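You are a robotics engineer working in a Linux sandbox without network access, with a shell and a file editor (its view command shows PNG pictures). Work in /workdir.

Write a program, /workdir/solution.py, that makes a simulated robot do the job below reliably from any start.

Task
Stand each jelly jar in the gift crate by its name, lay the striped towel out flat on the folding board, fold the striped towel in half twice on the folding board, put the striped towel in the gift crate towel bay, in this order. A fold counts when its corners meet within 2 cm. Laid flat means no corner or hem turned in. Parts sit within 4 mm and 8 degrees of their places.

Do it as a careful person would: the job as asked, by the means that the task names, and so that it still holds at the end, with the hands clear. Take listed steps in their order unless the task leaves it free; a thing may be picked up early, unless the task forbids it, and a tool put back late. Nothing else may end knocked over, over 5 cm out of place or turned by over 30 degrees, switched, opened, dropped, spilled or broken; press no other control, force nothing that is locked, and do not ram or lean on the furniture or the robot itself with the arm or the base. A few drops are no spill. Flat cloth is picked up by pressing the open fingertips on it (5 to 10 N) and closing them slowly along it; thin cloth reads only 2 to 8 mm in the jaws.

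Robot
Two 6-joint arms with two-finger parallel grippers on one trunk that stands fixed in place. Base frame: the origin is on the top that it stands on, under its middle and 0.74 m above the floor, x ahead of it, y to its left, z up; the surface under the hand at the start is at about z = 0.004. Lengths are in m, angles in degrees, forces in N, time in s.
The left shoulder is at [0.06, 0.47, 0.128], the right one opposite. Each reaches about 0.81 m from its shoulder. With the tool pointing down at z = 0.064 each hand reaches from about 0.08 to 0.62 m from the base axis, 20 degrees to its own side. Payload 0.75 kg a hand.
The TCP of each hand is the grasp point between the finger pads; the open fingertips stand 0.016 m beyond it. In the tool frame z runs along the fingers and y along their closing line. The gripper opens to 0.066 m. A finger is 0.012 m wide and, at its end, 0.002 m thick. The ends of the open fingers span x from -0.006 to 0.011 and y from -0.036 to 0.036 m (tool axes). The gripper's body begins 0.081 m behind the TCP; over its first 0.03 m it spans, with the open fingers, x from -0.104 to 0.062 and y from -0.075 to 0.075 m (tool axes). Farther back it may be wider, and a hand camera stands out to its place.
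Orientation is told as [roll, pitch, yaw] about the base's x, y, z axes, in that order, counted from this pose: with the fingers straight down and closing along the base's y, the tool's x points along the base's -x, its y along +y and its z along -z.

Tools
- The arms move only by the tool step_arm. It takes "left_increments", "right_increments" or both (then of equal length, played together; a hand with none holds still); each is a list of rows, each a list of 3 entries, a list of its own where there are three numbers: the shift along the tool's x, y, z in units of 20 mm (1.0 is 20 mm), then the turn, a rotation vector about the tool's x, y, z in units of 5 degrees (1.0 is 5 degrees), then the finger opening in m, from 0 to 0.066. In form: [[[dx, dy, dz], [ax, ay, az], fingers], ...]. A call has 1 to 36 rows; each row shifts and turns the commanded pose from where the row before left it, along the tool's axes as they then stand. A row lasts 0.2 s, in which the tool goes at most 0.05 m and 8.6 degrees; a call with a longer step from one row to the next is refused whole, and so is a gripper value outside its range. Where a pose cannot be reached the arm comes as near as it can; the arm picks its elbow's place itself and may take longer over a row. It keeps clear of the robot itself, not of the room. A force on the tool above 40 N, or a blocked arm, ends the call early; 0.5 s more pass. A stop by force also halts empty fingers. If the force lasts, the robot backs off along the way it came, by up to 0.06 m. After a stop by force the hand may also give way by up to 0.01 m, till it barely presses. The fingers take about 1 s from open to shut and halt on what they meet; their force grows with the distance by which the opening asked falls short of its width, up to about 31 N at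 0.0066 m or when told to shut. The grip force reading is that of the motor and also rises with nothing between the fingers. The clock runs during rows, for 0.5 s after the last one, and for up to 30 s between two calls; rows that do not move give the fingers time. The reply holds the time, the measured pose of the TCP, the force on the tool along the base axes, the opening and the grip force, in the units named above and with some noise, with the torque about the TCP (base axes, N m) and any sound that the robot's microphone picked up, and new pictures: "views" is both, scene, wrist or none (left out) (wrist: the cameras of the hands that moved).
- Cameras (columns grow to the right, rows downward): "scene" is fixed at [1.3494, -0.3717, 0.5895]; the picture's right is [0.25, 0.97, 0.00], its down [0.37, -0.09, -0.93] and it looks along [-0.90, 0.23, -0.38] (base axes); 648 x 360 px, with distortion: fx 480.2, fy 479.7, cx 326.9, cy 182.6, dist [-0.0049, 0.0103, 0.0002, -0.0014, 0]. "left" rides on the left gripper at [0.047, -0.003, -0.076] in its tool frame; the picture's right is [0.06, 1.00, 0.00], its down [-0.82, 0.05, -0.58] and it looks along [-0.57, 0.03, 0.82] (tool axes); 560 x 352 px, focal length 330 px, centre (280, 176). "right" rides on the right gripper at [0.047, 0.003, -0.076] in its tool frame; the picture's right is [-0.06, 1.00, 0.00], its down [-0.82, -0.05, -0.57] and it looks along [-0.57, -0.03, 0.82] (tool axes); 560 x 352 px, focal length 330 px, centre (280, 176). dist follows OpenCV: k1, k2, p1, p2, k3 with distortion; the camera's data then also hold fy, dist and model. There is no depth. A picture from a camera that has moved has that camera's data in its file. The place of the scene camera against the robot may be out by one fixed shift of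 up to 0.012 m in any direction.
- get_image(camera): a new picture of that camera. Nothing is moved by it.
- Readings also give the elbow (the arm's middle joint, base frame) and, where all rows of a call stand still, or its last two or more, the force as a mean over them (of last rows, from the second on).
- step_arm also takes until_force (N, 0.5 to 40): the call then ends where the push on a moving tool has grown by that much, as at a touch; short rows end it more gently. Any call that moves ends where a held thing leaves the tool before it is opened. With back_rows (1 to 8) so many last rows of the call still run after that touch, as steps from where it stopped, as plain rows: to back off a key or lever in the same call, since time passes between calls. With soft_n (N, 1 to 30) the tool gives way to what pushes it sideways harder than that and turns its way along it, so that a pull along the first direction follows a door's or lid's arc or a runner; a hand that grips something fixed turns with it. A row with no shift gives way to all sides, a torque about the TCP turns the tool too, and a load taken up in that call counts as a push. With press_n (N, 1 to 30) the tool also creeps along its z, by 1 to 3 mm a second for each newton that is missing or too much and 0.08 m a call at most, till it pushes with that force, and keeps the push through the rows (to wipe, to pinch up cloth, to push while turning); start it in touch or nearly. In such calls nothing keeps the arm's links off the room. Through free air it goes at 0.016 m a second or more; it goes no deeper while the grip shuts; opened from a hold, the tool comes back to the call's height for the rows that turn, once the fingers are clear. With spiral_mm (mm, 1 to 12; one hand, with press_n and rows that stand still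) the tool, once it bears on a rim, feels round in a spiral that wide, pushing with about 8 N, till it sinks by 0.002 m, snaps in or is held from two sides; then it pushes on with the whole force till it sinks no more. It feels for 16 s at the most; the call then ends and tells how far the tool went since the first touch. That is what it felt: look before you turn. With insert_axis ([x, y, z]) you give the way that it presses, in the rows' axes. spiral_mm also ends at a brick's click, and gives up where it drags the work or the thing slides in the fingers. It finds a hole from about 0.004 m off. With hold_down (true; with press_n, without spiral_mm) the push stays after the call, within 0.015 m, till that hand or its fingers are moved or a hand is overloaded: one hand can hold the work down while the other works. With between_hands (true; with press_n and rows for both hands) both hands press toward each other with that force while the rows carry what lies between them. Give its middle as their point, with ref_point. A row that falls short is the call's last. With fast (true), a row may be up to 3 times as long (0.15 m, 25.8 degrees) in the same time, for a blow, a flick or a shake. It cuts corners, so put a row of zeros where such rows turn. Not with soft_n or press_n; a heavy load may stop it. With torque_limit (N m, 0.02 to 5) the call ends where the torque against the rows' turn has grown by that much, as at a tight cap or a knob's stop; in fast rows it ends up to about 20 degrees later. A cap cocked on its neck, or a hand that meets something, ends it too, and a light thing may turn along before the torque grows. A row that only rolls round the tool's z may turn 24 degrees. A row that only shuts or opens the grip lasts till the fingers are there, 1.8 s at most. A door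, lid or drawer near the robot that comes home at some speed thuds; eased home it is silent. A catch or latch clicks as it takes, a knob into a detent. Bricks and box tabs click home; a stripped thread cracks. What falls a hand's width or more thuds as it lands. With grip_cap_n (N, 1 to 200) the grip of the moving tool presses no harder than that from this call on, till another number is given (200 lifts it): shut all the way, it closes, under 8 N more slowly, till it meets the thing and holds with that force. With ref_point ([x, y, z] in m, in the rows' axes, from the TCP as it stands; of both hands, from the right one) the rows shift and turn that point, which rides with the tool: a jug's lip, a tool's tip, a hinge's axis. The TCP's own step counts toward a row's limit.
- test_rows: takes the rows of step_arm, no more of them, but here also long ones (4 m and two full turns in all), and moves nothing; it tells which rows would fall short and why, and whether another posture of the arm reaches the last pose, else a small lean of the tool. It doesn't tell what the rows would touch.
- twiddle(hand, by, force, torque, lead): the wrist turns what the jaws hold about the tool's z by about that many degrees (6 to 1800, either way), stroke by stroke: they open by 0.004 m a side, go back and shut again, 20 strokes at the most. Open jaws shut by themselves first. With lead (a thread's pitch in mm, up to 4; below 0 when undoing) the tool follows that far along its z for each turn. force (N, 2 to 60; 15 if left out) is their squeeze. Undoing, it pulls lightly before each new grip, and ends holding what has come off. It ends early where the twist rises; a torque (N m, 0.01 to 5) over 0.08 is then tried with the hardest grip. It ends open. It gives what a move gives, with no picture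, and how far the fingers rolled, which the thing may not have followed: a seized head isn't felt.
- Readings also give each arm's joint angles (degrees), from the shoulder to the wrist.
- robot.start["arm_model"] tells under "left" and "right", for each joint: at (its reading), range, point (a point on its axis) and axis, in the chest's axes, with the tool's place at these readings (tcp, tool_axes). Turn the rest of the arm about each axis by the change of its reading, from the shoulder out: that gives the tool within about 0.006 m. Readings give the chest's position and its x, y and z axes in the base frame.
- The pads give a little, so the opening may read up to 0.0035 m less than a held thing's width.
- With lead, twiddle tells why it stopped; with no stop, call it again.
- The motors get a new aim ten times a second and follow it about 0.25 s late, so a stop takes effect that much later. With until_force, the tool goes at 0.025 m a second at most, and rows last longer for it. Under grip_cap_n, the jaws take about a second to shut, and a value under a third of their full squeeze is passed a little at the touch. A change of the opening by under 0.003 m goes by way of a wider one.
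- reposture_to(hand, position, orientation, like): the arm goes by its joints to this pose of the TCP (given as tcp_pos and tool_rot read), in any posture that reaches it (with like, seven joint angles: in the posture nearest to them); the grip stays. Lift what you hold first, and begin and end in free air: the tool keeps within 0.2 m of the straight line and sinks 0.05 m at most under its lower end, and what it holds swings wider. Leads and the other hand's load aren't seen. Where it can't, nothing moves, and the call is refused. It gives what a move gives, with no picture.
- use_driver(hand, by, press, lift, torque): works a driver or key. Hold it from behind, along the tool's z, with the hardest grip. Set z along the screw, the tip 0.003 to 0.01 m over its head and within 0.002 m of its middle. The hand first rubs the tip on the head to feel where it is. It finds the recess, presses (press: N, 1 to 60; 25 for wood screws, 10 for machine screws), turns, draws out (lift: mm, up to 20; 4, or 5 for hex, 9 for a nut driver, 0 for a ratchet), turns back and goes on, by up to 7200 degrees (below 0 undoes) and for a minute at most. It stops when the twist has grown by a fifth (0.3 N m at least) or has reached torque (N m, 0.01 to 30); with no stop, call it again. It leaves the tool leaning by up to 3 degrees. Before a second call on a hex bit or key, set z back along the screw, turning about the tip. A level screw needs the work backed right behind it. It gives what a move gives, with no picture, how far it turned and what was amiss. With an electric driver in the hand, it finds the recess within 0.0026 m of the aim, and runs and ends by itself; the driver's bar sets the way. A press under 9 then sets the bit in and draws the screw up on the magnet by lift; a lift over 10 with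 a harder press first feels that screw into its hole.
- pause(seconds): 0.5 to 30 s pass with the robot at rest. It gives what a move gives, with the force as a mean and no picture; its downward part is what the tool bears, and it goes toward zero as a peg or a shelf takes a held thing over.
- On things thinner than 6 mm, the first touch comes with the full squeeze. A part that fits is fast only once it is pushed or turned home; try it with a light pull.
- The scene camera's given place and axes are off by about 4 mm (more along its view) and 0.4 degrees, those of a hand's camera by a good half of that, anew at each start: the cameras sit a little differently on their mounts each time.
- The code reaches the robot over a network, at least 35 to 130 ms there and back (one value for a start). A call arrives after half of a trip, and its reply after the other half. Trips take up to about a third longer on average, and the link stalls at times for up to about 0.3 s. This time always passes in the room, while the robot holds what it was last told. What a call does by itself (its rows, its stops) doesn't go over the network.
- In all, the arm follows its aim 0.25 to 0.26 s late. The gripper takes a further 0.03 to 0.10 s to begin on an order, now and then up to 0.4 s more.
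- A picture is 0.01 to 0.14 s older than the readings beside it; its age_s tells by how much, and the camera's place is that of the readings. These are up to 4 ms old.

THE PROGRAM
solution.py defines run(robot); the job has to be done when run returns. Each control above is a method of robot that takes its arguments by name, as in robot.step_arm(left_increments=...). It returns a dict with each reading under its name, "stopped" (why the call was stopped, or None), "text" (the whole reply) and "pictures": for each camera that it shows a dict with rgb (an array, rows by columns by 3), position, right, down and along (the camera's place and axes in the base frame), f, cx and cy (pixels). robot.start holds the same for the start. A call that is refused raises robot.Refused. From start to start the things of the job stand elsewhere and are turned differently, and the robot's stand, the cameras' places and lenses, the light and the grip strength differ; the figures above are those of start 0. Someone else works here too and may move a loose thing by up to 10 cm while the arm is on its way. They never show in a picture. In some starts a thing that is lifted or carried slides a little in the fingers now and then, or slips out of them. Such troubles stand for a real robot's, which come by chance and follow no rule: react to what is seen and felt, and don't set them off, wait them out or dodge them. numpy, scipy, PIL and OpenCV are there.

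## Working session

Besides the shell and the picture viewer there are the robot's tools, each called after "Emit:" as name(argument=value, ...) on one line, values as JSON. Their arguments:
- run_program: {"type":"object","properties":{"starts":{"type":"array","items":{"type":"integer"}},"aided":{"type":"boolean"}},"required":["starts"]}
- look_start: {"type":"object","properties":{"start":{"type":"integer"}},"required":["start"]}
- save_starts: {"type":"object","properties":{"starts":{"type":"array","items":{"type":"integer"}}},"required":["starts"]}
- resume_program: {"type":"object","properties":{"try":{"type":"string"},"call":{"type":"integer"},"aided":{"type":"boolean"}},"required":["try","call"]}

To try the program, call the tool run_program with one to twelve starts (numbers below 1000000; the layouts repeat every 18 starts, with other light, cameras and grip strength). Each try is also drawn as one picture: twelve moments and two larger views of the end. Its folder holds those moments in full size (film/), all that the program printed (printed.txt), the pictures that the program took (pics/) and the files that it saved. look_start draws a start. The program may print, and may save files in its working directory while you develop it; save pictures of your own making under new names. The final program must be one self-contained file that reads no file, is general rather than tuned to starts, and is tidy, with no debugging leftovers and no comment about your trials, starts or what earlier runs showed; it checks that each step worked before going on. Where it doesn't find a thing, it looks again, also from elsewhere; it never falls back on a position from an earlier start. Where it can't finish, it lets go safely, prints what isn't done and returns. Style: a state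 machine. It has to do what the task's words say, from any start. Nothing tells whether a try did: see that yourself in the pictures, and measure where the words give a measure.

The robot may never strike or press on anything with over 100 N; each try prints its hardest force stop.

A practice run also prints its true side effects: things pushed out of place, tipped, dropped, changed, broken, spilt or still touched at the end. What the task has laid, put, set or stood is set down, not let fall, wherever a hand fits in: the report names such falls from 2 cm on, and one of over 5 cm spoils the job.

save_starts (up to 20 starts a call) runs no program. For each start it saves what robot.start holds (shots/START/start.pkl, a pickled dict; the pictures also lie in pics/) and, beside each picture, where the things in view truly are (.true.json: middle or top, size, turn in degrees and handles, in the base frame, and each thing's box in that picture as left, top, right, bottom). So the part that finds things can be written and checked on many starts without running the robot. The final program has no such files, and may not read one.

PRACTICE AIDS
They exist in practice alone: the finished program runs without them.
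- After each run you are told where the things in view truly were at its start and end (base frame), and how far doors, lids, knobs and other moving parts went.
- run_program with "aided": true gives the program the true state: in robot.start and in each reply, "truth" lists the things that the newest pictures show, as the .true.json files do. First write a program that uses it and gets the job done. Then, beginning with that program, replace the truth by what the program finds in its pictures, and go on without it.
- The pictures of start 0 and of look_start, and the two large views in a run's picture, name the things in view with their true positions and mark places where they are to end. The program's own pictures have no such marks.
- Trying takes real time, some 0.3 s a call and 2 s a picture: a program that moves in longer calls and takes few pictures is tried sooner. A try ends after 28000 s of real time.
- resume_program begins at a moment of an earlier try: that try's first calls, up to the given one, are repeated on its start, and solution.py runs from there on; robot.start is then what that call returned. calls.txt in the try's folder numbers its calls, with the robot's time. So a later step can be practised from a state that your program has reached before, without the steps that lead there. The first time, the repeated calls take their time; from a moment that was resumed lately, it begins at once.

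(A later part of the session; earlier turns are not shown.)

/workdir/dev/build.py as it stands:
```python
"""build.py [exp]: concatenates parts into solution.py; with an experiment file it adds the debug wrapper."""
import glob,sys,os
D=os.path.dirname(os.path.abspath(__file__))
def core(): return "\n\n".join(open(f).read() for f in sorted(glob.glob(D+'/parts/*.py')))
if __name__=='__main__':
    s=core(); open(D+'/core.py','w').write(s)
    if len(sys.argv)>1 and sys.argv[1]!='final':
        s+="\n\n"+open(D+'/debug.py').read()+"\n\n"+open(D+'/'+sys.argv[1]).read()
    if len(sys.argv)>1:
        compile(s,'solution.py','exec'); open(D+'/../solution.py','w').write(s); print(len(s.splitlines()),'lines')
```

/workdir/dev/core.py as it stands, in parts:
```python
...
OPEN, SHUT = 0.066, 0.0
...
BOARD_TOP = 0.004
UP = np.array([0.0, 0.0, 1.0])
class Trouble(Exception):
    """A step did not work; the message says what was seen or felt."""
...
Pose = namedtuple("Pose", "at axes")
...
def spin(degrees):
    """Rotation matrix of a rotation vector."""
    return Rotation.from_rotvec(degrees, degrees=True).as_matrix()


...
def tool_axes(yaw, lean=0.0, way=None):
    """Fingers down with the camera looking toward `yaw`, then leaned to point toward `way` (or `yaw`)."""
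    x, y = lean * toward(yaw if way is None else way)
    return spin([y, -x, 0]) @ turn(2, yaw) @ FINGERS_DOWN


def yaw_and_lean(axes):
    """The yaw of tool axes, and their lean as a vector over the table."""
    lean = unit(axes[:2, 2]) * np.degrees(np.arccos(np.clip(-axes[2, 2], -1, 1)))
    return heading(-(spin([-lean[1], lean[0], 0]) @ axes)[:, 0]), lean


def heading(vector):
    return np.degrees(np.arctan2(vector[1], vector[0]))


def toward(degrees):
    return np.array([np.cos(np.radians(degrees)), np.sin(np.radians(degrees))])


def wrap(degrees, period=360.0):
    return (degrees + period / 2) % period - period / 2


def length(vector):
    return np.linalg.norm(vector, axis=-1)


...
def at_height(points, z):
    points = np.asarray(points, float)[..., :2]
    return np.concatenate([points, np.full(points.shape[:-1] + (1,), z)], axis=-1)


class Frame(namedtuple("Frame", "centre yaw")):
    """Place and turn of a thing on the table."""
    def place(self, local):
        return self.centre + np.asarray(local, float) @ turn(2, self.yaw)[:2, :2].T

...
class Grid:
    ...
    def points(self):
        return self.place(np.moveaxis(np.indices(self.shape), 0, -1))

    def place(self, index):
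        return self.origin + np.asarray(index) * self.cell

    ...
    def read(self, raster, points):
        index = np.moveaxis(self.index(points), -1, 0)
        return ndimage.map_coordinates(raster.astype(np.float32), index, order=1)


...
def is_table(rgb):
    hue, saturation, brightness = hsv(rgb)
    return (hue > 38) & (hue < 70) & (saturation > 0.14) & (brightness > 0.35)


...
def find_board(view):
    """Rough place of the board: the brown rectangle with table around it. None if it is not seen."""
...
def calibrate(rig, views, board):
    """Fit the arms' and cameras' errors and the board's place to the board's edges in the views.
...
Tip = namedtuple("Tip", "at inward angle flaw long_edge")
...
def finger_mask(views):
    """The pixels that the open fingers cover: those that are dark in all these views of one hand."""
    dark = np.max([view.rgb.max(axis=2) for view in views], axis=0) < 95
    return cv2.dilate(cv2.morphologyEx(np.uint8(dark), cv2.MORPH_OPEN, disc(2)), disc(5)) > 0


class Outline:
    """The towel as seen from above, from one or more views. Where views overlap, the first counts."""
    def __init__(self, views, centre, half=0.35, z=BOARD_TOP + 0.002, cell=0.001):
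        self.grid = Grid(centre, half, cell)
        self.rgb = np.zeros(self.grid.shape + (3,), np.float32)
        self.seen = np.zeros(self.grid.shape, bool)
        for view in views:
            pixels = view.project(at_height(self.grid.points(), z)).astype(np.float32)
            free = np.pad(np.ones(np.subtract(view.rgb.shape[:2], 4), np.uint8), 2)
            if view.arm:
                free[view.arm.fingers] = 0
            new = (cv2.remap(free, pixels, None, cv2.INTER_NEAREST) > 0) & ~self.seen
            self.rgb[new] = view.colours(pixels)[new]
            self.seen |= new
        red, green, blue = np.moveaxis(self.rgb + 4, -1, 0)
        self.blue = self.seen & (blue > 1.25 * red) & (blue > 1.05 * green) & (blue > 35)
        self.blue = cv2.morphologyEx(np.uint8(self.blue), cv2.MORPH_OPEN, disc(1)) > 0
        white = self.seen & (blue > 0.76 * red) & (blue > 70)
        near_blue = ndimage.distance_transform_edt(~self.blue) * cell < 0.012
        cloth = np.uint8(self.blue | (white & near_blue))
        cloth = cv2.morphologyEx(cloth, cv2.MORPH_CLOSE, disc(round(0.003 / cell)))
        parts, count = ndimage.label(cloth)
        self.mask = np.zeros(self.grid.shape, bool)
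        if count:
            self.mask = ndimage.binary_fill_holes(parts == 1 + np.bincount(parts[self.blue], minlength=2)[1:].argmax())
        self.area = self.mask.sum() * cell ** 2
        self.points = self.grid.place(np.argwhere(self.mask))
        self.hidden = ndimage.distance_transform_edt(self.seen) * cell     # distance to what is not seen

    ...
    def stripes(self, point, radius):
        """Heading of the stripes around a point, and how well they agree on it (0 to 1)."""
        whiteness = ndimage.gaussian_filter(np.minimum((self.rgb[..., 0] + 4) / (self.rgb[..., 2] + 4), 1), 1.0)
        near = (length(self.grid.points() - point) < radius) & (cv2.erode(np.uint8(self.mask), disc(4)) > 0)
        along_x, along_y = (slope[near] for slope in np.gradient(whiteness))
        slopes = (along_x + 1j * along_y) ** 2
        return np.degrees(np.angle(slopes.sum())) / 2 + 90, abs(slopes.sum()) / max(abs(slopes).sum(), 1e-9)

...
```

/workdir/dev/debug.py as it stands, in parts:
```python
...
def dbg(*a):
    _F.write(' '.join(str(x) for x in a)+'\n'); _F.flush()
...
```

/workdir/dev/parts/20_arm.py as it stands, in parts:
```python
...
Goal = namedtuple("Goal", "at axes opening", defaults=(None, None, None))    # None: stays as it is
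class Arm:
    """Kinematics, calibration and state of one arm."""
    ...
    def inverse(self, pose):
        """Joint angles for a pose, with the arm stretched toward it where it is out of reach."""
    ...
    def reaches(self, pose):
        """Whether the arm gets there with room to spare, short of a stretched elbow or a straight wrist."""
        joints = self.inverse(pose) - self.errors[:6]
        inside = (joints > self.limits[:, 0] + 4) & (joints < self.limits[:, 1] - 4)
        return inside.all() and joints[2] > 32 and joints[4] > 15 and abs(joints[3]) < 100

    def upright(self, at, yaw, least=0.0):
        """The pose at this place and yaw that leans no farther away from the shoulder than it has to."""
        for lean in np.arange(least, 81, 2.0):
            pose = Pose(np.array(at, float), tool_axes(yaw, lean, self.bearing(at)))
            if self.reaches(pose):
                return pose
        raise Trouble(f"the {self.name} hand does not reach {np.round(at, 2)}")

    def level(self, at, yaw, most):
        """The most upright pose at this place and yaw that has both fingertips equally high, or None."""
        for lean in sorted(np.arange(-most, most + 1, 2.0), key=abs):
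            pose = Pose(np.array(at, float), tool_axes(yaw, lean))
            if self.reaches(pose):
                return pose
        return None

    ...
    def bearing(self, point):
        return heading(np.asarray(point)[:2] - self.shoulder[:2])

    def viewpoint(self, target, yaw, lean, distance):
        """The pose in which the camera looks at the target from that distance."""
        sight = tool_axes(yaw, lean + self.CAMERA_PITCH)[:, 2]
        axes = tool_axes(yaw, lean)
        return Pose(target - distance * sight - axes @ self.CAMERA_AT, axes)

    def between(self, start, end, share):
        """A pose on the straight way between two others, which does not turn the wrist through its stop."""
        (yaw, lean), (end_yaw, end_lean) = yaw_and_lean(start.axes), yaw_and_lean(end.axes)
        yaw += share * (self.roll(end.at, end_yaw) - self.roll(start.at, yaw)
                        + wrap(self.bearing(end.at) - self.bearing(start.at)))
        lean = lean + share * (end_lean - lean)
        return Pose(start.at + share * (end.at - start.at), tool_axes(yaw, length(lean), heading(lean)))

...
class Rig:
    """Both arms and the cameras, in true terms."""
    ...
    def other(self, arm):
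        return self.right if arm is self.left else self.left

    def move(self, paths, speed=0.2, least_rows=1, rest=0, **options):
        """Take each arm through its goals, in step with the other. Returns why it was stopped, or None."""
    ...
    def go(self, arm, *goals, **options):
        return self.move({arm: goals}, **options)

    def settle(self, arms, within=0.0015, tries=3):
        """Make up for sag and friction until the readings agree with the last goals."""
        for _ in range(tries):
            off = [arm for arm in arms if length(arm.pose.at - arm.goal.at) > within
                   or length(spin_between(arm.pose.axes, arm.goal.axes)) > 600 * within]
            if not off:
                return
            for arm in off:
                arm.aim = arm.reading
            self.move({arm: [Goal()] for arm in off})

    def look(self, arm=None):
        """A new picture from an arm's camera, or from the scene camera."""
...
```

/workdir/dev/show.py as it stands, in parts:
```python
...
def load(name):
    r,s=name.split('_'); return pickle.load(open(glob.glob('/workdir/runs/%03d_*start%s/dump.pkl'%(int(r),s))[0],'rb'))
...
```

View /workdir/tmp/m.png

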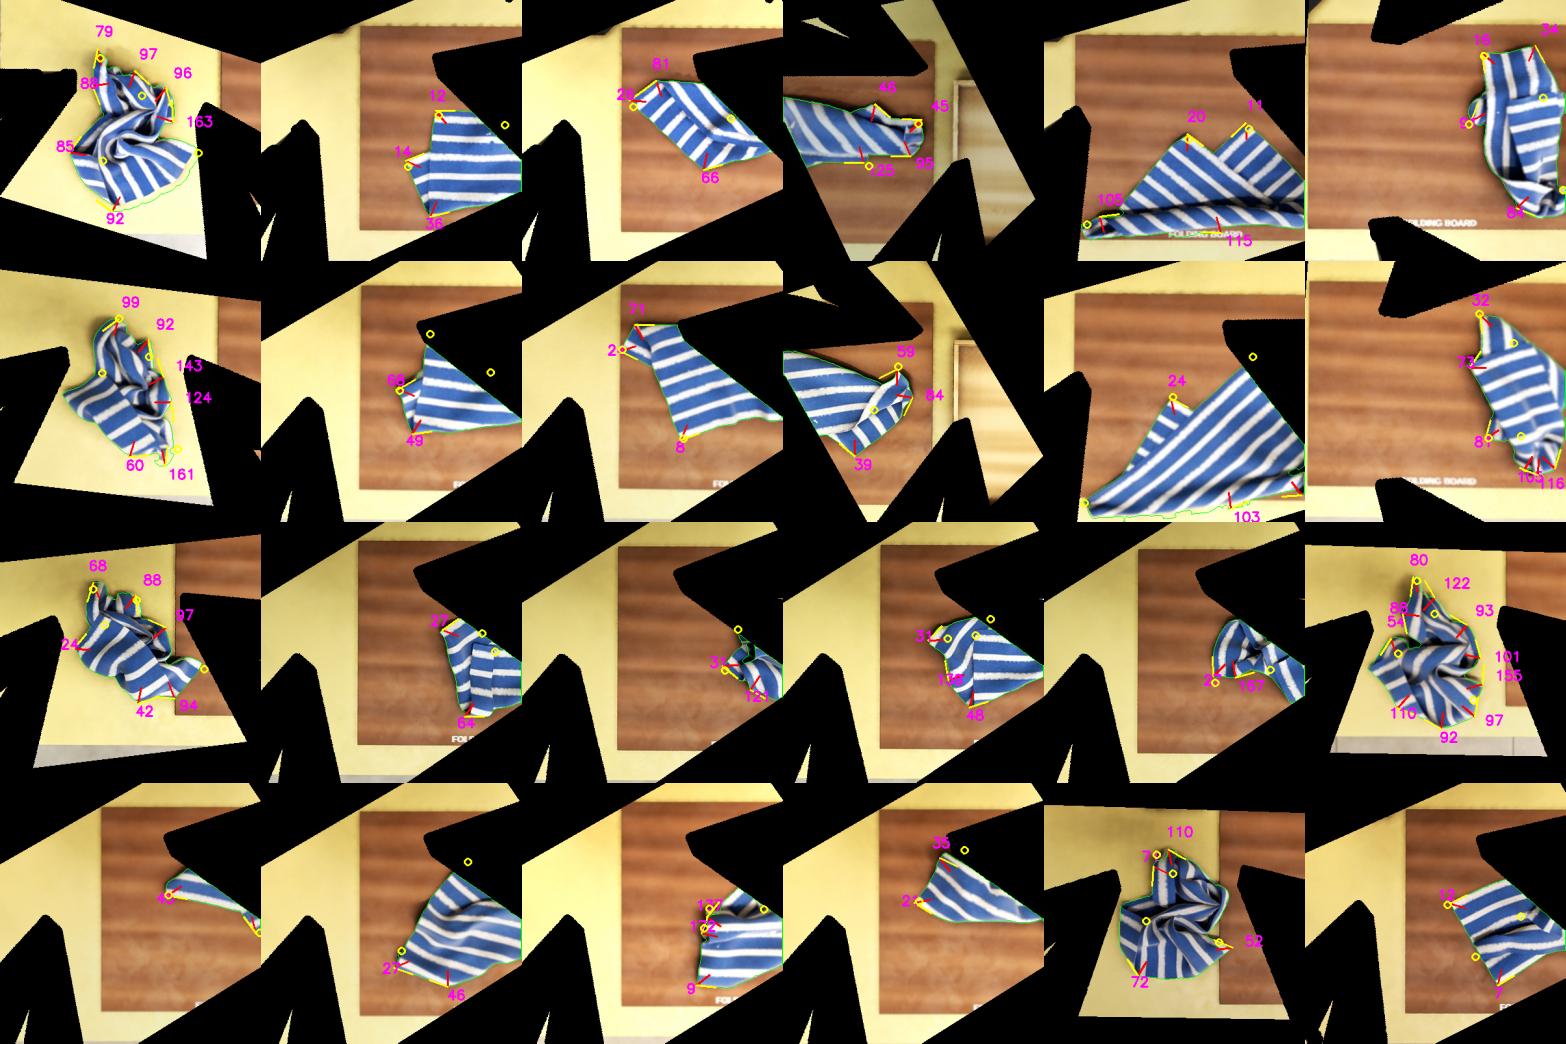

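```bash
cd /workdir/dev; python3 - <<'E'
p='/workdir/dev/parts/40_outline.py'; s=open(p).read()
s=s.replace('''        white = self.seen & (blue > 0.76 * red) & (blue > 70)
        near_blue = ndimage.distance_transform_edt(~self.blue) * cell < 0.012
        cloth = np.uint8(self.blue | (white & near_blue))
''','''        from_blue = ndimage.distance_transform_edt(~self.blue) * cell
        table = (from_blue > 0.01) & (from_blue < 0.04) & is_table(self.rgb)
        palest_table = np.percentile((blue / red)[table], 98) if table.sum() > 50 else 0.0
        white = self.seen & (blue > max(0.76, palest_table + 0.05) * red) & (blue > 70)
        cloth = np.uint8(self.blue | (white & (from_blue < 0.01)))
''')
open(p,'w').write(s)
E
cat > parts/50_cloth.py <<'E'
# ---------------------------------------------------------------- handling cloth

TOWEL = np.array([0.25, 0.34])          # across and along the stripes
CLOTH_TOP = BOARD_TOP + 0.002
Grip = namedtuple("Grip", "at inward")  # where a hand is to pinch, and the way to the cloth's middle from there


class Cloth:
    """Looking at the towel, pinching it, carrying it and letting it go."""

    PINCH_OPENING = 0.035
    PINCH_FORCE = 7
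    PINCH_INSET = 0.025
    MOST_LEAN = 22

    def __init__(self, rig, board):
        self.rig, self.board = rig, board
        self.facing = {}        # hand -> its yaw less the heading from its pinch into the cloth

    def overview(self, target, arm=None, distance=0.46, yaws=(90, -90)):
        """The towel's outline from high above a point, with the longer side of the view along y."""
        arm = arm or self.rig.right
        pose = arm.vantage(at_height(target, CLOTH_TOP), distance, yaws)
        self.rig.travel(arm, pose, OPEN)
        return Outline([self.rig.look(arm)], target)

    def pinch_pose(self, arm, grip, height=0.0):
        """The pose for a pinch whose ridge runs into the cloth, or as nearly so as the arm reaches."""
        at = at_height(grip.at, BOARD_TOP + height)
        for askew in (0, 10, -10, 20, -20, 30, -30, 40, -40):
            yaws = sorted(heading(grip.inward) + askew + np.array([0, 180]), key=lambda yaw: abs(arm.roll(at, yaw)))
            pose = arm.level(at, yaws[0], self.MOST_LEAN if abs(askew) > 10 else 12)
            if pose:
                return pose
        return None

    def grip_at(self, tip):
        return Grip(tip.at + self.PINCH_INSET * tip.inward, tip.inward)

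    def close_look(self, arm, tip):
        """The same tip as the hand's camera sees it from close above. None if it is no longer there."""
        pose = self.pinch_pose(arm, self.grip_at(tip))
        if pose is None:
            return None
        yaw, lean = yaw_and_lean(pose.axes)
        at = at_height(tip.at - (0.035 if toward(yaw) @ tip.inward > 0 else 0.055) * toward(yaw), CLOTH_TOP)
        self.rig.travel(arm, arm.level(at - 0.1 * pose.axes[:, 2], yaw, 50), OPEN)
        outline = Outline([self.rig.look(arm)], tip.at, 0.1)
        same = [other for other in outline.tips() if length(other.at - tip.at) < 0.025 and other.inward @ tip.inward > 0.5]
        return min(same, key=lambda other: length(other.at - tip.at), default=None)

    def pinch(self, grips, opening=PINCH_OPENING):
        """Press the open fingertips on the cloth and close them along it. Tells whether all hands hold."""
        rig, arms = self.rig, list(grips)
        poses = {arm: self.pinch_pose(arm, grip) for arm, grip in grips.items()}
        rig.move({arm: [Goal(*arm.level(pose.at + 0.05 * UP, yaw_and_lean(pose.axes)[0], 50), opening),
                        Goal(pose.at + 0.02 * UP, pose.axes)] for arm, pose in poses.items()})
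        rig.settle(arms, 0.002, 2)
        rig.move({arm: [Goal(pose.at + 0.006 * UP)] for arm, pose in poses.items()}, speed=0.05)
        rig.move({arm: [Goal()] for arm in arms}, least_rows=5, press_n=self.PINCH_FORCE)
        if rig.move({arm: [Goal(opening=SHUT)] for arm in arms}, least_rows=6, rest=2, press_n=self.PINCH_FORCE):
            rig.move({arm: [Goal(opening=SHUT)] for arm in arms}, rest=3)
        for arm in arms:
            self.facing[arm] = yaw_and_lean(poses[arm].axes)[0] - heading(grips[arm].inward)
        rig.move({arm: [self.held(arm, arm.pose.at + 0.03 * UP, heading(grips[arm].inward))] for arm in arms}, speed=0.08)
        return all(map(self.holds, arms))

    @staticmethod
    def holds(arm):
        return arm.opening == SHUT and arm.width > 0.0006

    def held(self, arm, at, inward):
        """The pose in which a hand's pinch is at this place with its cloth leading off toward `inward`."""
        roll = np.clip(arm.roll(at, inward + self.facing[arm]), -160, 160)
        return arm.upright(at, arm.bearing(at) + roll)

    def carry(self, ways, speed=0.2):
        """Take each hand's pinch along its (x, y, z, inward) points. Tells whether all hands still hold."""
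        self.rig.move({arm: [self.held(arm, point[:3], point[3]) for point in way] for arm, way in ways.items()}, speed)
        return all(map(self.holds, ways))

    def release(self, arms, opening=PINCH_OPENING):
        self.rig.move({arm: [Goal(opening=opening)] for arm in arms}, rest=3)
        self.rig.move({arm: [arm.upright(arm.goal.at + 0.06 * UP, yaw_and_lean(arm.goal.axes)[0])] for arm in arms},
                      speed=0.12)

    def put_down(self, arms):
        """Lower whatever the hands still hold onto the board and let go."""
        holding = [arm for arm in arms if self.holds(arm)]
        for arm in holding:
            at = at_height(arm.goal.at, 0.02)
            at[0] = np.clip(at[0], *(self.board.centre[0] + np.array([-0.1, 0.08])))
            self.rig.go(arm, arm.upright(at, yaw_and_lean(arm.goal.axes)[0]), speed=0.15)
        self.release(arms)
E
cat > parts/60_spread.py <<'E'
# ---------------------------------------------------------------- spreading the towel

class Spreader:
    """Gets the towel from a heap to flat, one handling at a time.

    Hung from a corner and dragged, the towel trails the opposite corner. Held by those two and laid
    down it makes a triangle, which shows a third one. Held by a long edge it hangs, and lies, flat.
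    """

    DIAGONAL = length(TOWEL)
    LEFT_END = 0.175        # on the board, where the left hand still reaches

    def __init__(self, cloth):
        self.cloth, self.rig, self.board = cloth, cloth.rig, cloth.board

    def way(self, points):
        """Points told on the board as (x, y, z, inward), in the base frame."""
        return [(*self.board.place(point[:2]), point[2], point[3] + self.board.yaw) for point in points]

    def drag(self, tip):
        """Hang the towel from this tip, and drag it out to the left."""
        cloth, right = self.cloth, self.rig.right
        tip = cloth.close_look(right, tip)
        if not tip:
            return False
        if not cloth.pinch({right: cloth.grip_at(tip)}):
            cloth.release([right])
            return False
        inward, end = heading(tip.inward) - self.board.yaw, self.LEFT_END
        x, y = self.board.local(right.goal.at)
        start = max(end - 0.56, -0.53 - self.board.centre[1])
        way = [(x, y, 0.12, inward), (0.0, start + 0.03, 0.33, inward), (0.0, start, 0.45, -90)]
        way += [(-0.04 * share, start + share * (end - start), 0.45 - 0.43 * share, -90) for share in (0.25, 0.5, 0.75, 1)]
        held = cloth.carry({right: self.way(way)})
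        cloth.release([right])
        return held

    def take(self, tips):
        """Pinch a tip with each of these hands."""
        cloth = self.cloth
        tips = {arm: cloth.close_look(arm, tip) for arm, tip in tips.items()}
        if not all(tips.values()):
            return None
        if cloth.pinch({arm: cloth.grip_at(tip) for arm, tip in tips.items()}):
            return tips
        cloth.put_down(list(tips))
        return None

    def open_diagonal(self, left_tip, right_tip):
        """Lay the towel as a triangle, trade the right corner for the long edge's other end, and lay it flat."""
        cloth, (left, right) = self.cloth, self.rig.arms
        if not self.take({left: left_tip, right: right_tip}):
            return False
        end, span = self.LEFT_END, self.DIAGONAL - 2 * cloth.PINCH_INSET - 0.008
        path = [(0.02, 0.12), (0.11, 0.24), (0.1, 0.21), (0.0, 0.13), (-0.09, 0.05), (-0.13, 0.015)]
        if not cloth.carry({left: self.way([(x, end, z, -90) for x, z in path]),
                            right: self.way([(x, end - span, z, 90) for x, z in path])}):
            cloth.put_down([left, right])
            return False
        self.rig.look()
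        cloth.release([right])
        expected = self.board.place([0.04, end - 0.25])
        tips = cloth.overview(self.board.place([-0.02, end - 0.25]), distance=0.4).tips()
        tips = [tip for tip in tips if length(tip.at - expected) < 0.09]
        apex = min(tips, key=lambda tip: tip.flaw + 500 * length(tip.at - expected), default=None)
        if not apex or not self.take({right: apex}):
            cloth.put_down([left])
            return False
        return self.lay(1)

    def lay(self, sense):
        """Hang the towel from the long edge that the hands hold, and lay it toward +x (1) or -x (-1)."""
        cloth, (left, right) = self.cloth, self.rig.arms
        half, shift, edge = TOWEL[1] / 2 - 0.03, 0.012, TOWEL[0] / 2 - 0.018
        back = min(0.18, self.board.centre[0] - 0.15) if sense > 0 else 0.17
        here = np.mean([self.board.local(arm.goal.at)[0] for arm in (left, right)]) * sense
        path = [(here, 0.12), ((here - back) / 2, 0.27), (-back, 0.28)]
        path += [(-back + share * (edge + back), 0.265 - 0.255 * share ** 1.2) for share in (0.15, 0.4, 0.7, 0.93, 1)]
        ways = {arm: self.way([(sense * x, shift + arm.side * half, z, -arm.side * (90 + 45 * sense)) for x, z in path])
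                for arm in (left, right)}
        if not cloth.carry({arm: way[:3] for arm, way in ways.items()}):
            cloth.put_down([left, right])
            return False
        self.rig.settle([left, right], 0.003, 1)
        self.rig.look()
        held = cloth.carry({arm: way[3:] for arm, way in ways.items()})
        self.rig.look()
        cloth.release([left, right])
        return held

    def corners(self, outline):
        """The tips at the four corners of a towel that lies about open, from near right round to near left."""
        yaw = wrap(outline.stripes(outline.points.mean(axis=0), 0.3)[0] - 90, 180)
        local = Frame(np.zeros(2), yaw).local(outline.points)
        low, high = np.percentile(local, [0.2, 99.8], axis=0)
        frame = Frame(Frame(np.zeros(2), yaw).place((low + high) / 2), yaw)
        tips = outline.tips()
        return frame, high - low, [min(tips, key=lambda tip: length(tip.at - corner))
                                   for corner in frame.corners((high - low) / 2)]

    def handle(self, outline):
        """Do the most useful thing to the towel as it lies. Tells whether it was flat already."""
        left, right = self.rig.arms
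        tips = outline.tips()
        if outline.area > 0.62 * TOWEL.prod():
            frame, size, corners = self.corners(outline)
            off = [length(tip.at - corner) for tip, corner in zip(corners, frame.corners(size / 2))]
            dbg('OPEN', frame, size, outline.area, np.round(off, 3), [round(t.flaw) for t in corners])
            if max(off) < 0.01 and (abs(size - TOWEL) < 0.02).all():
                return True
            edges = {-1: {left: corners[3], right: corners[0]}, 1: {left: corners[2], right: corners[1]}}
            usable = [sense for sense, edge in edges.items() if abs(frame.yaw - self.board.yaw) < 50
                      and all(self.cloth.pinch_pose(arm, self.cloth.grip_at(tip)) for arm, tip in edge.items())]
            if usable:
                sense = min(usable, key=lambda sense: sum(tip.flaw for tip in edges[sense].values()))
                if self.take(edges[sense]):
                    self.lay(sense)
                return False
        pairs = [(a, b) for a in tips for b in tips if a.at[1] > b.at[1]]
        ends = max(pairs, key=lambda pair: length(pair[0].at - pair[1].at), default=None)
        dbg('SPAN', ends and length(ends[0].at - ends[1].at), outline.area, [(t.at, round(t.flaw)) for t in tips])
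        if ends and length(ends[0].at - ends[1].at) > self.DIAGONAL - 0.05 and self.cloth.pinch_pose(left, self.cloth.grip_at(ends[0])):
            self.open_diagonal(*ends)
            return False
        tips = [tip for tip in tips if self.cloth.pinch_pose(right, self.cloth.grip_at(tip))]
        middle = outline.points.mean(axis=0)
        self.drag(min(tips, key=lambda tip: tip.flaw - 300 * length(tip.at - middle) + 200 * (tip.at[1] - middle[1]) * (middle[1] > self.board.centre[1] - 0.15)))
        return False
E
python3 - <<'E'
p='/workdir/dev/parts/20_arm.py'; s=open(p).read()
s=s.replace('''    def between(self''','''    def vantage(self, target, distance, yaws):
        """A viewpoint in reach that looks as steeply down as it can, from one of these yaws."""
        for reach in distance * np.array([1.0, 0.9, 0.8, 0.7, 0.6]):
            for lean in range(-35, 0 if reach > 0.75 * distance else 40, 5):
                for yaw in yaws:
                    pose = self.viewpoint(target, yaw, lean, reach)
                    if self.reaches(pose) and self.is_clear(pose):
                        return pose
        raise Trouble(f"the {self.name} camera finds no view of {np.round(target, 2)}")

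    def is_clear(self, pose):
        """Whether the hand keeps away from the table, its own shoulder and the pole in the middle."""
        hand = pose.at - np.outer([0.0, 0.1, 0.2], pose.axes[:, 2])
        return (pose.at[2] > 0.1 and length(hand[:, :2] - self.shoulder[:2]).min() > 0.13
                and length(hand[:, :2]).min() > 0.15)

    def between(self''')
s=s.replace('''    def settle(self''','''    def travel(self, arm, pose, opening=None):
        """Take a free hand to a pose and let it come to rest."""
        self.go(arm, Goal(*pose, opening), speed=0.25, rest=1)

    def park(self, *arms):
        self.move({arm: [Goal([0.3, arm.side * 0.4, 0.25], tool_axes(-arm.side * 30), OPEN)] for arm in arms}, 0.25)

    def settle(self''')
open(p,'w').write(s)
E
cat > common.py <<'E'
import os
START=int(os.getcwd().split('start')[-1].split('_')[0]) if 'start' in os.getcwd() else -1
def survey(rig):
    scene=rig.look(); board=find_board(scene); views=[scene]
    L,R=rig.left,rig.right
    rig.park(L,R)
    for arm,plan in((L,[(-105,0,.35,.1),(-75,15,.35,0),(-60,0,.42,.1)]),(R,[(-15,-25,.35,0),(90,15,.35,-.05),(150,-35,.35,-.05)])):
        for yaw,lean,dist,dy in plan:
            rig.travel(arm,arm.viewpoint(at_height(board.place([0,dy]),BOARD_TOP),yaw,lean,dist)); views.append(rig.look(arm))
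        if arm is L: rig.park(arm)
        arm.fingers=finger_mask(views[-3:])
    board,n=calibrate(rig,views,board)
    dbg('board',board,n)
    return board
def true_corners(rig):
    return np.array(rig.robot.truth['striped towel']['own_corners'])
E
cat > e3.py <<'E'
exec(open('/workdir/dev/common.py').read())
@harness
def run(robot):
    rig=Rig(robot); L,R=rig.left,rig.right
    board=survey(rig); cloth=Cloth(rig,board); sp=Spreader(cloth)
    at=np.array(robot.truth['striped towel']['centre'][:2])
    o=cloth.overview(at,distance=0.35,yaws=(0,45,-45,90))
    for it in range(7):
        if sp.handle(o): print('FLAT after',it); break
        if L.goal.at[1]<0.35: rig.park(L)
        o=cloth.overview(board.place([0,-0.02]))
E
cat > fake.py <<'E'
"""A kinematic stand-in for the robot, to catch coding errors and reach problems before a run."""
import pickle,copy,numpy as np
from scipy.spatial.transform import Rotation
class Refused(Exception): pass
class Fake:
    Refused=Refused
    def __init__(s,core,start=2):
        s.c=core; s.start=pickle.load(open('/workdir/shots/%d/start.pkl'%start,'rb')); s.r=dict(s.start); s.arms={n:core.Arm(n,s.start) for n in('left','right')}
        s.p={n:[a.reading.at-0.016*a.reading.axes[:,2],a.reading.axes] for n,a in s.arms.items()}; s.t=0; s.verbose=False
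    def step_arm(s,left_increments=None,right_increments=None,**k):
        for n,rows in(('left',left_increments),('right',right_increments)):
            if not rows: continue
            assert len(rows)<=36; at,ax=s.p[n]; a=s.arms[n]
            for i,(d,r,o) in enumerate(rows):
                assert np.linalg.norm(d)*0.02<=0.05 and np.linalg.norm(r)*5<=8.6,(n,d,r)
                at=at+ax@np.array(d)*0.02; ax=ax@s.c.spin(np.array(r)*5)
                P=s.c.Pose(at+0.016*ax[:,2],ax); j=a.inverse(P)
                if not((j>a.limits[:,0])&(j<a.limits[:,1])).all() or j[2]<20 or abs(j-s.r.get('_j'+n,j)).max()>25: print('!!',n,'row',i,P.at.round(3),j.round())
                s.r['_j'+n]=j
            s.p[n]=[at,ax]
            s.r[n+'_tcp_pos']=at; s.r[n+'_tool_rot']=Rotation.from_matrix(ax@s.c.FINGERS_DOWN).as_euler('xyz',degrees=True); s.r[n+'_joint angles']=np.insert(j,2,0); s.r[n+'_grip_width']=max(o,0.002)
            if s.verbose: print(n,len(rows),P.at.round(3),np.round(s.c.yaw_and_lean(ax)[0]),round(s.c.length(s.c.yaw_and_lean(ax)[1])),j.round())
        s.t+=0.5+0.2*len(left_increments or right_increments); s.r['time']=s.t; s.r['stopped']=None
        return dict(s.r)
    def get_image(s,camera): return dict(s.r,pictures=s.start['pictures'])
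E
cat > t4.py <<'E'
import core; from core import *; from fake import Fake
core.dbg=print
for c in[(0.31,-0.195),(0.26,-0.195),(0.31,-0.045)]:
    print('==',c)
    f=Fake(core); rig=Rig(f); L,R=rig.arms; board=Frame(np.array(c),0.); cloth=Cloth(rig,board); sp=Spreader(cloth)
    for a in rig.arms: a.fingers=np.zeros((352,560),bool)
    rig.park(L,R); f.verbose=c==(0.31,-0.195)
    T=lambda p,h:Tip(board.place(p),toward(h),90,10,toward(h+45))
    cl=cloth.close_look
    cloth.close_look=lambda arm,tip:(cl(arm,tip),tip)[1]
    cloth.overview(board.place([0,-.02])); sp.drag(T([0.02,-0.2],80)); cloth.overview(board.place([0,-.02])); f.verbose=False
    for h in range(0,360,45): sp.drag(T([0.05,-0.32],h))
    ov=cloth.overview
    cloth.overview=lambda *a,**k:(ov(*a,**k),type('o',(),{'tips':lambda s:[T([0.04,-0.08],180)]})())[1]
    f.verbose=c==(0.31,-0.195)
    sp.open_diagonal(T([-0.04,0.195],-90),T([0,-0.2],90)); f.verbose=False
    print('near'); sp.take({L:T([-.125,.182],-45),R:T([-.125,-.158],45)}); sp.lay(-1)
    print('far'); sp.take({L:T([.125,.182],-135),R:T([.125,-.158],135)}); sp.lay(1); print(f.t)
E
python3 build.py e3.py && python3 t4.py
```

```text
907 lines
== (0.31, -0.195)
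right 18 [ 0.31  -0.201  0.364] -90.0 35 [ 30. -10.  79.  30.  91. 126.]
right 24 [ 0.324 -0.429  0.106] 80.0 0 [  9. -13. 125.   0.  68. -71.]
right 3 [ 0.334 -0.37   0.024] 80.0 0 [ 20.  -0. 129.   0.  51. -60.]
right 2 [ 0.334 -0.37   0.01 ] 80.0 0 [ 20.   2. 130.   0.  48. -60.]
right 5 [ 0.334 -0.37   0.01 ] 80.0 0 [ 20.   2. 130.   0.  48. -60.]
right 8 [ 0.334 -0.37   0.01 ] 80.0 0 [ 20.   2. 130.  -0.  48. -60.]
right 2 [ 0.334 -0.37   0.04 ] 80.0 0 [ 20.  -2. 128.   0.  54. -60.]
right 36 [ 0.3   -0.403  0.342] -90.0 0 [ 16. -16.  81.   0. 115. 106.]
right 15 [ 0.27 -0.02  0.02] -90.0 0 [ 65.  34.  77.  -0.  69. 155.]
right 4 [ 0.27 -0.02  0.02] -90.0 0 [ 65.  34.  77.  -0.  69. 155.]
right 3 [ 0.27 -0.02  0.08] -90.0 0 [ 65.  30.  72.  -0.  78. 155.]
right 9 [ 0.31  -0.201  0.364] -90.0 35 [ 30. -10.  79.  30.  91. 126.]
left 11 [0.27  0.035 0.106] -90.0 0 [ 64.  26.  73.  -0.  81. -26.]
right 25 [ 0.31  -0.43   0.106] 90.0 0 [  9. -16. 128.   0.  68. -81.]
left 3 [ 0.27  -0.025  0.024] -90.0 0 [ 67.  42.  61.  -0.  76. -23.]
right 3 [ 0.31  -0.37   0.024] 90.0 0 [ 22.  -4. 134.   0.  50. -68.]
left 2 [ 0.27  -0.025  0.01 ] -90.0 0 [ 67.  43.  62.  -0.  74. -23.]
right 2 [ 0.31 -0.37  0.01] 90.0 0 [ 22.  -2. 135.   0.  47. -68.]
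left 5 [ 0.27  -0.025  0.01 ] -90.0 0 [ 67.  43.  62.  -0.  74. -23.]
right 5 [ 0.31 -0.37  0.01] 90.0 0 [ 22.  -2. 135.   0.  47. -68.]
left 8 [ 0.27  -0.025  0.01 ] -90.0 0 [ 67.  43.  62.  -0.  74. -23.]
right 8 [ 0.31 -0.37  0.01] 90.0 0 [ 22.  -2. 135.   0.  47. -68.]
left 2 [ 0.27  -0.025  0.04 ] -90.0 0 [ 67.  41.  60.  -0.  79. -23.]
right 2 [ 0.31 -0.37  0.04] 90.0 0 [ 22.  -6. 132.   0.  54. -68.]
left 18 [ 0.18  -0.02   0.015] -90.0 0 [ 76.  36.  75.  -0.  69. -14.]
right 18 [ 0.18  -0.384  0.015] 90.0 0 [ 36. -27. 157.   0.  50. -54.]
right 4 [ 0.18  -0.384  0.015] 90.0 0 [ 36. -27. 157.   0.  50. -54.]
right 3 [ 0.18  -0.384  0.075] 90.0 0 [ 36. -36. 149.   0.  68. -54.]
right 25 [ 0.29  -0.256  0.304] -90.0 35 [ 21. -20. 101.  32.  86. 113.]
right 14 [ 0.295 -0.275  0.106] -0.0 0 [ 40.  -6. 118.   0.  68.  40.]
right 3 [ 0.325 -0.275  0.024] -0.0 0 [ 36.   6. 121.   0.  53.  36.]
right 2 [ 0.325 -0.275  0.01 ] -0.0 0 [ 36.   7. 122.   0.  50.  36.]
right 5 [ 0.325 -0.275  0.01 ] -0.0 0 [ 36.   7. 122.   0.  50.  36.]
right 8 [ 0.325 -0.275  0.01 ] -0.0 0 [ 36.   7. 122.   0.  50.  36.]
right 2 [ 0.325 -0.275  0.04 ] 0.0 0 [ 36.   4. 120.   0.  56.  36.]
left 13 [ 0.15  -0.043  0.28 ] -135.0 14 [ 80.  29.  36.   0. 101. -55.]
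right 13 [ 0.15  -0.323  0.28 ] -45.0 0 [ 59. -34. 107.   0. 106. 104.]
left 12 [ 0.417 -0.043  0.01 ] -135.0 10 [ 55.  59.  33.   0.  78. -80.]
right 12 [ 0.417 -0.323  0.01 ] -45.0 0 [ 22.  16. 109.   0.  55.  67.]
left 4 [ 0.417 -0.043  0.01 ] -135.0 10 [ 55.  59.  33.   0.  78. -80.]
right 4 [ 0.417 -0.323  0.01 ] -45.0 0 [ 22.  16. 109.   0.  55.  67.]
left 3 [ 0.417 -0.043  0.07 ] -135.0 14 [ 55.  52.  36.   0.  79. -80.]
right 3 [ 0.417 -0.323  0.07 ] -45.0 0 [ 22.  11. 104.   0.  65.  67.]
near
far
294.3000000000002
== (0.26, -0.195)
near
far
293.70000000000005
== (0.31, -0.045)
near
far
294.3000000000002
```

```bash
cd /workdir/dev; python3 - <<'E'
p='/workdir/dev/parts/60_spread.py'; s=open(p).read()
s=s.replace('''        path = [(0.02, 0.12), (0.11, 0.24), (0.1, 0.21), (0.0, 0.13), (-0.09, 0.05), (-0.13, 0.015)]
''','''        near = 0.2 - self.board.centre[0]
        path = [(near + x, z) for x, z in ((0.13, 0.12), (0.23, 0.24), (0.22, 0.21), (0.13, 0.13), (0.04, 0.05), (0, 0.015))]
''')
s=s.replace('''expected = self.board.place([0.04, end - 0.25])''','''expected = self.board.place([near + 0.17, end - 0.25])''')
s=s.replace('''self.board.place([-0.02, end - 0.25])''','''self.board.place([near + 0.11, end - 0.25])''')
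s=s.replace('''min(0.18, self.board.centre[0] - 0.15)''','''min(0.18, self.board.centre[0] - 0.14)''')
s=s.replace('''-arm.side * (90 + 45 * sense)) for x, z in path])''','''-arm.side * (90 + 45 * sense * min(1, 1.3 - z / 0.22))) for x, z in path])''')
open(p,'w').write(s)
E
python3 build.py e3.py && python3 t4.py | grep -c '!!'
```

```text
908 lines
0
```

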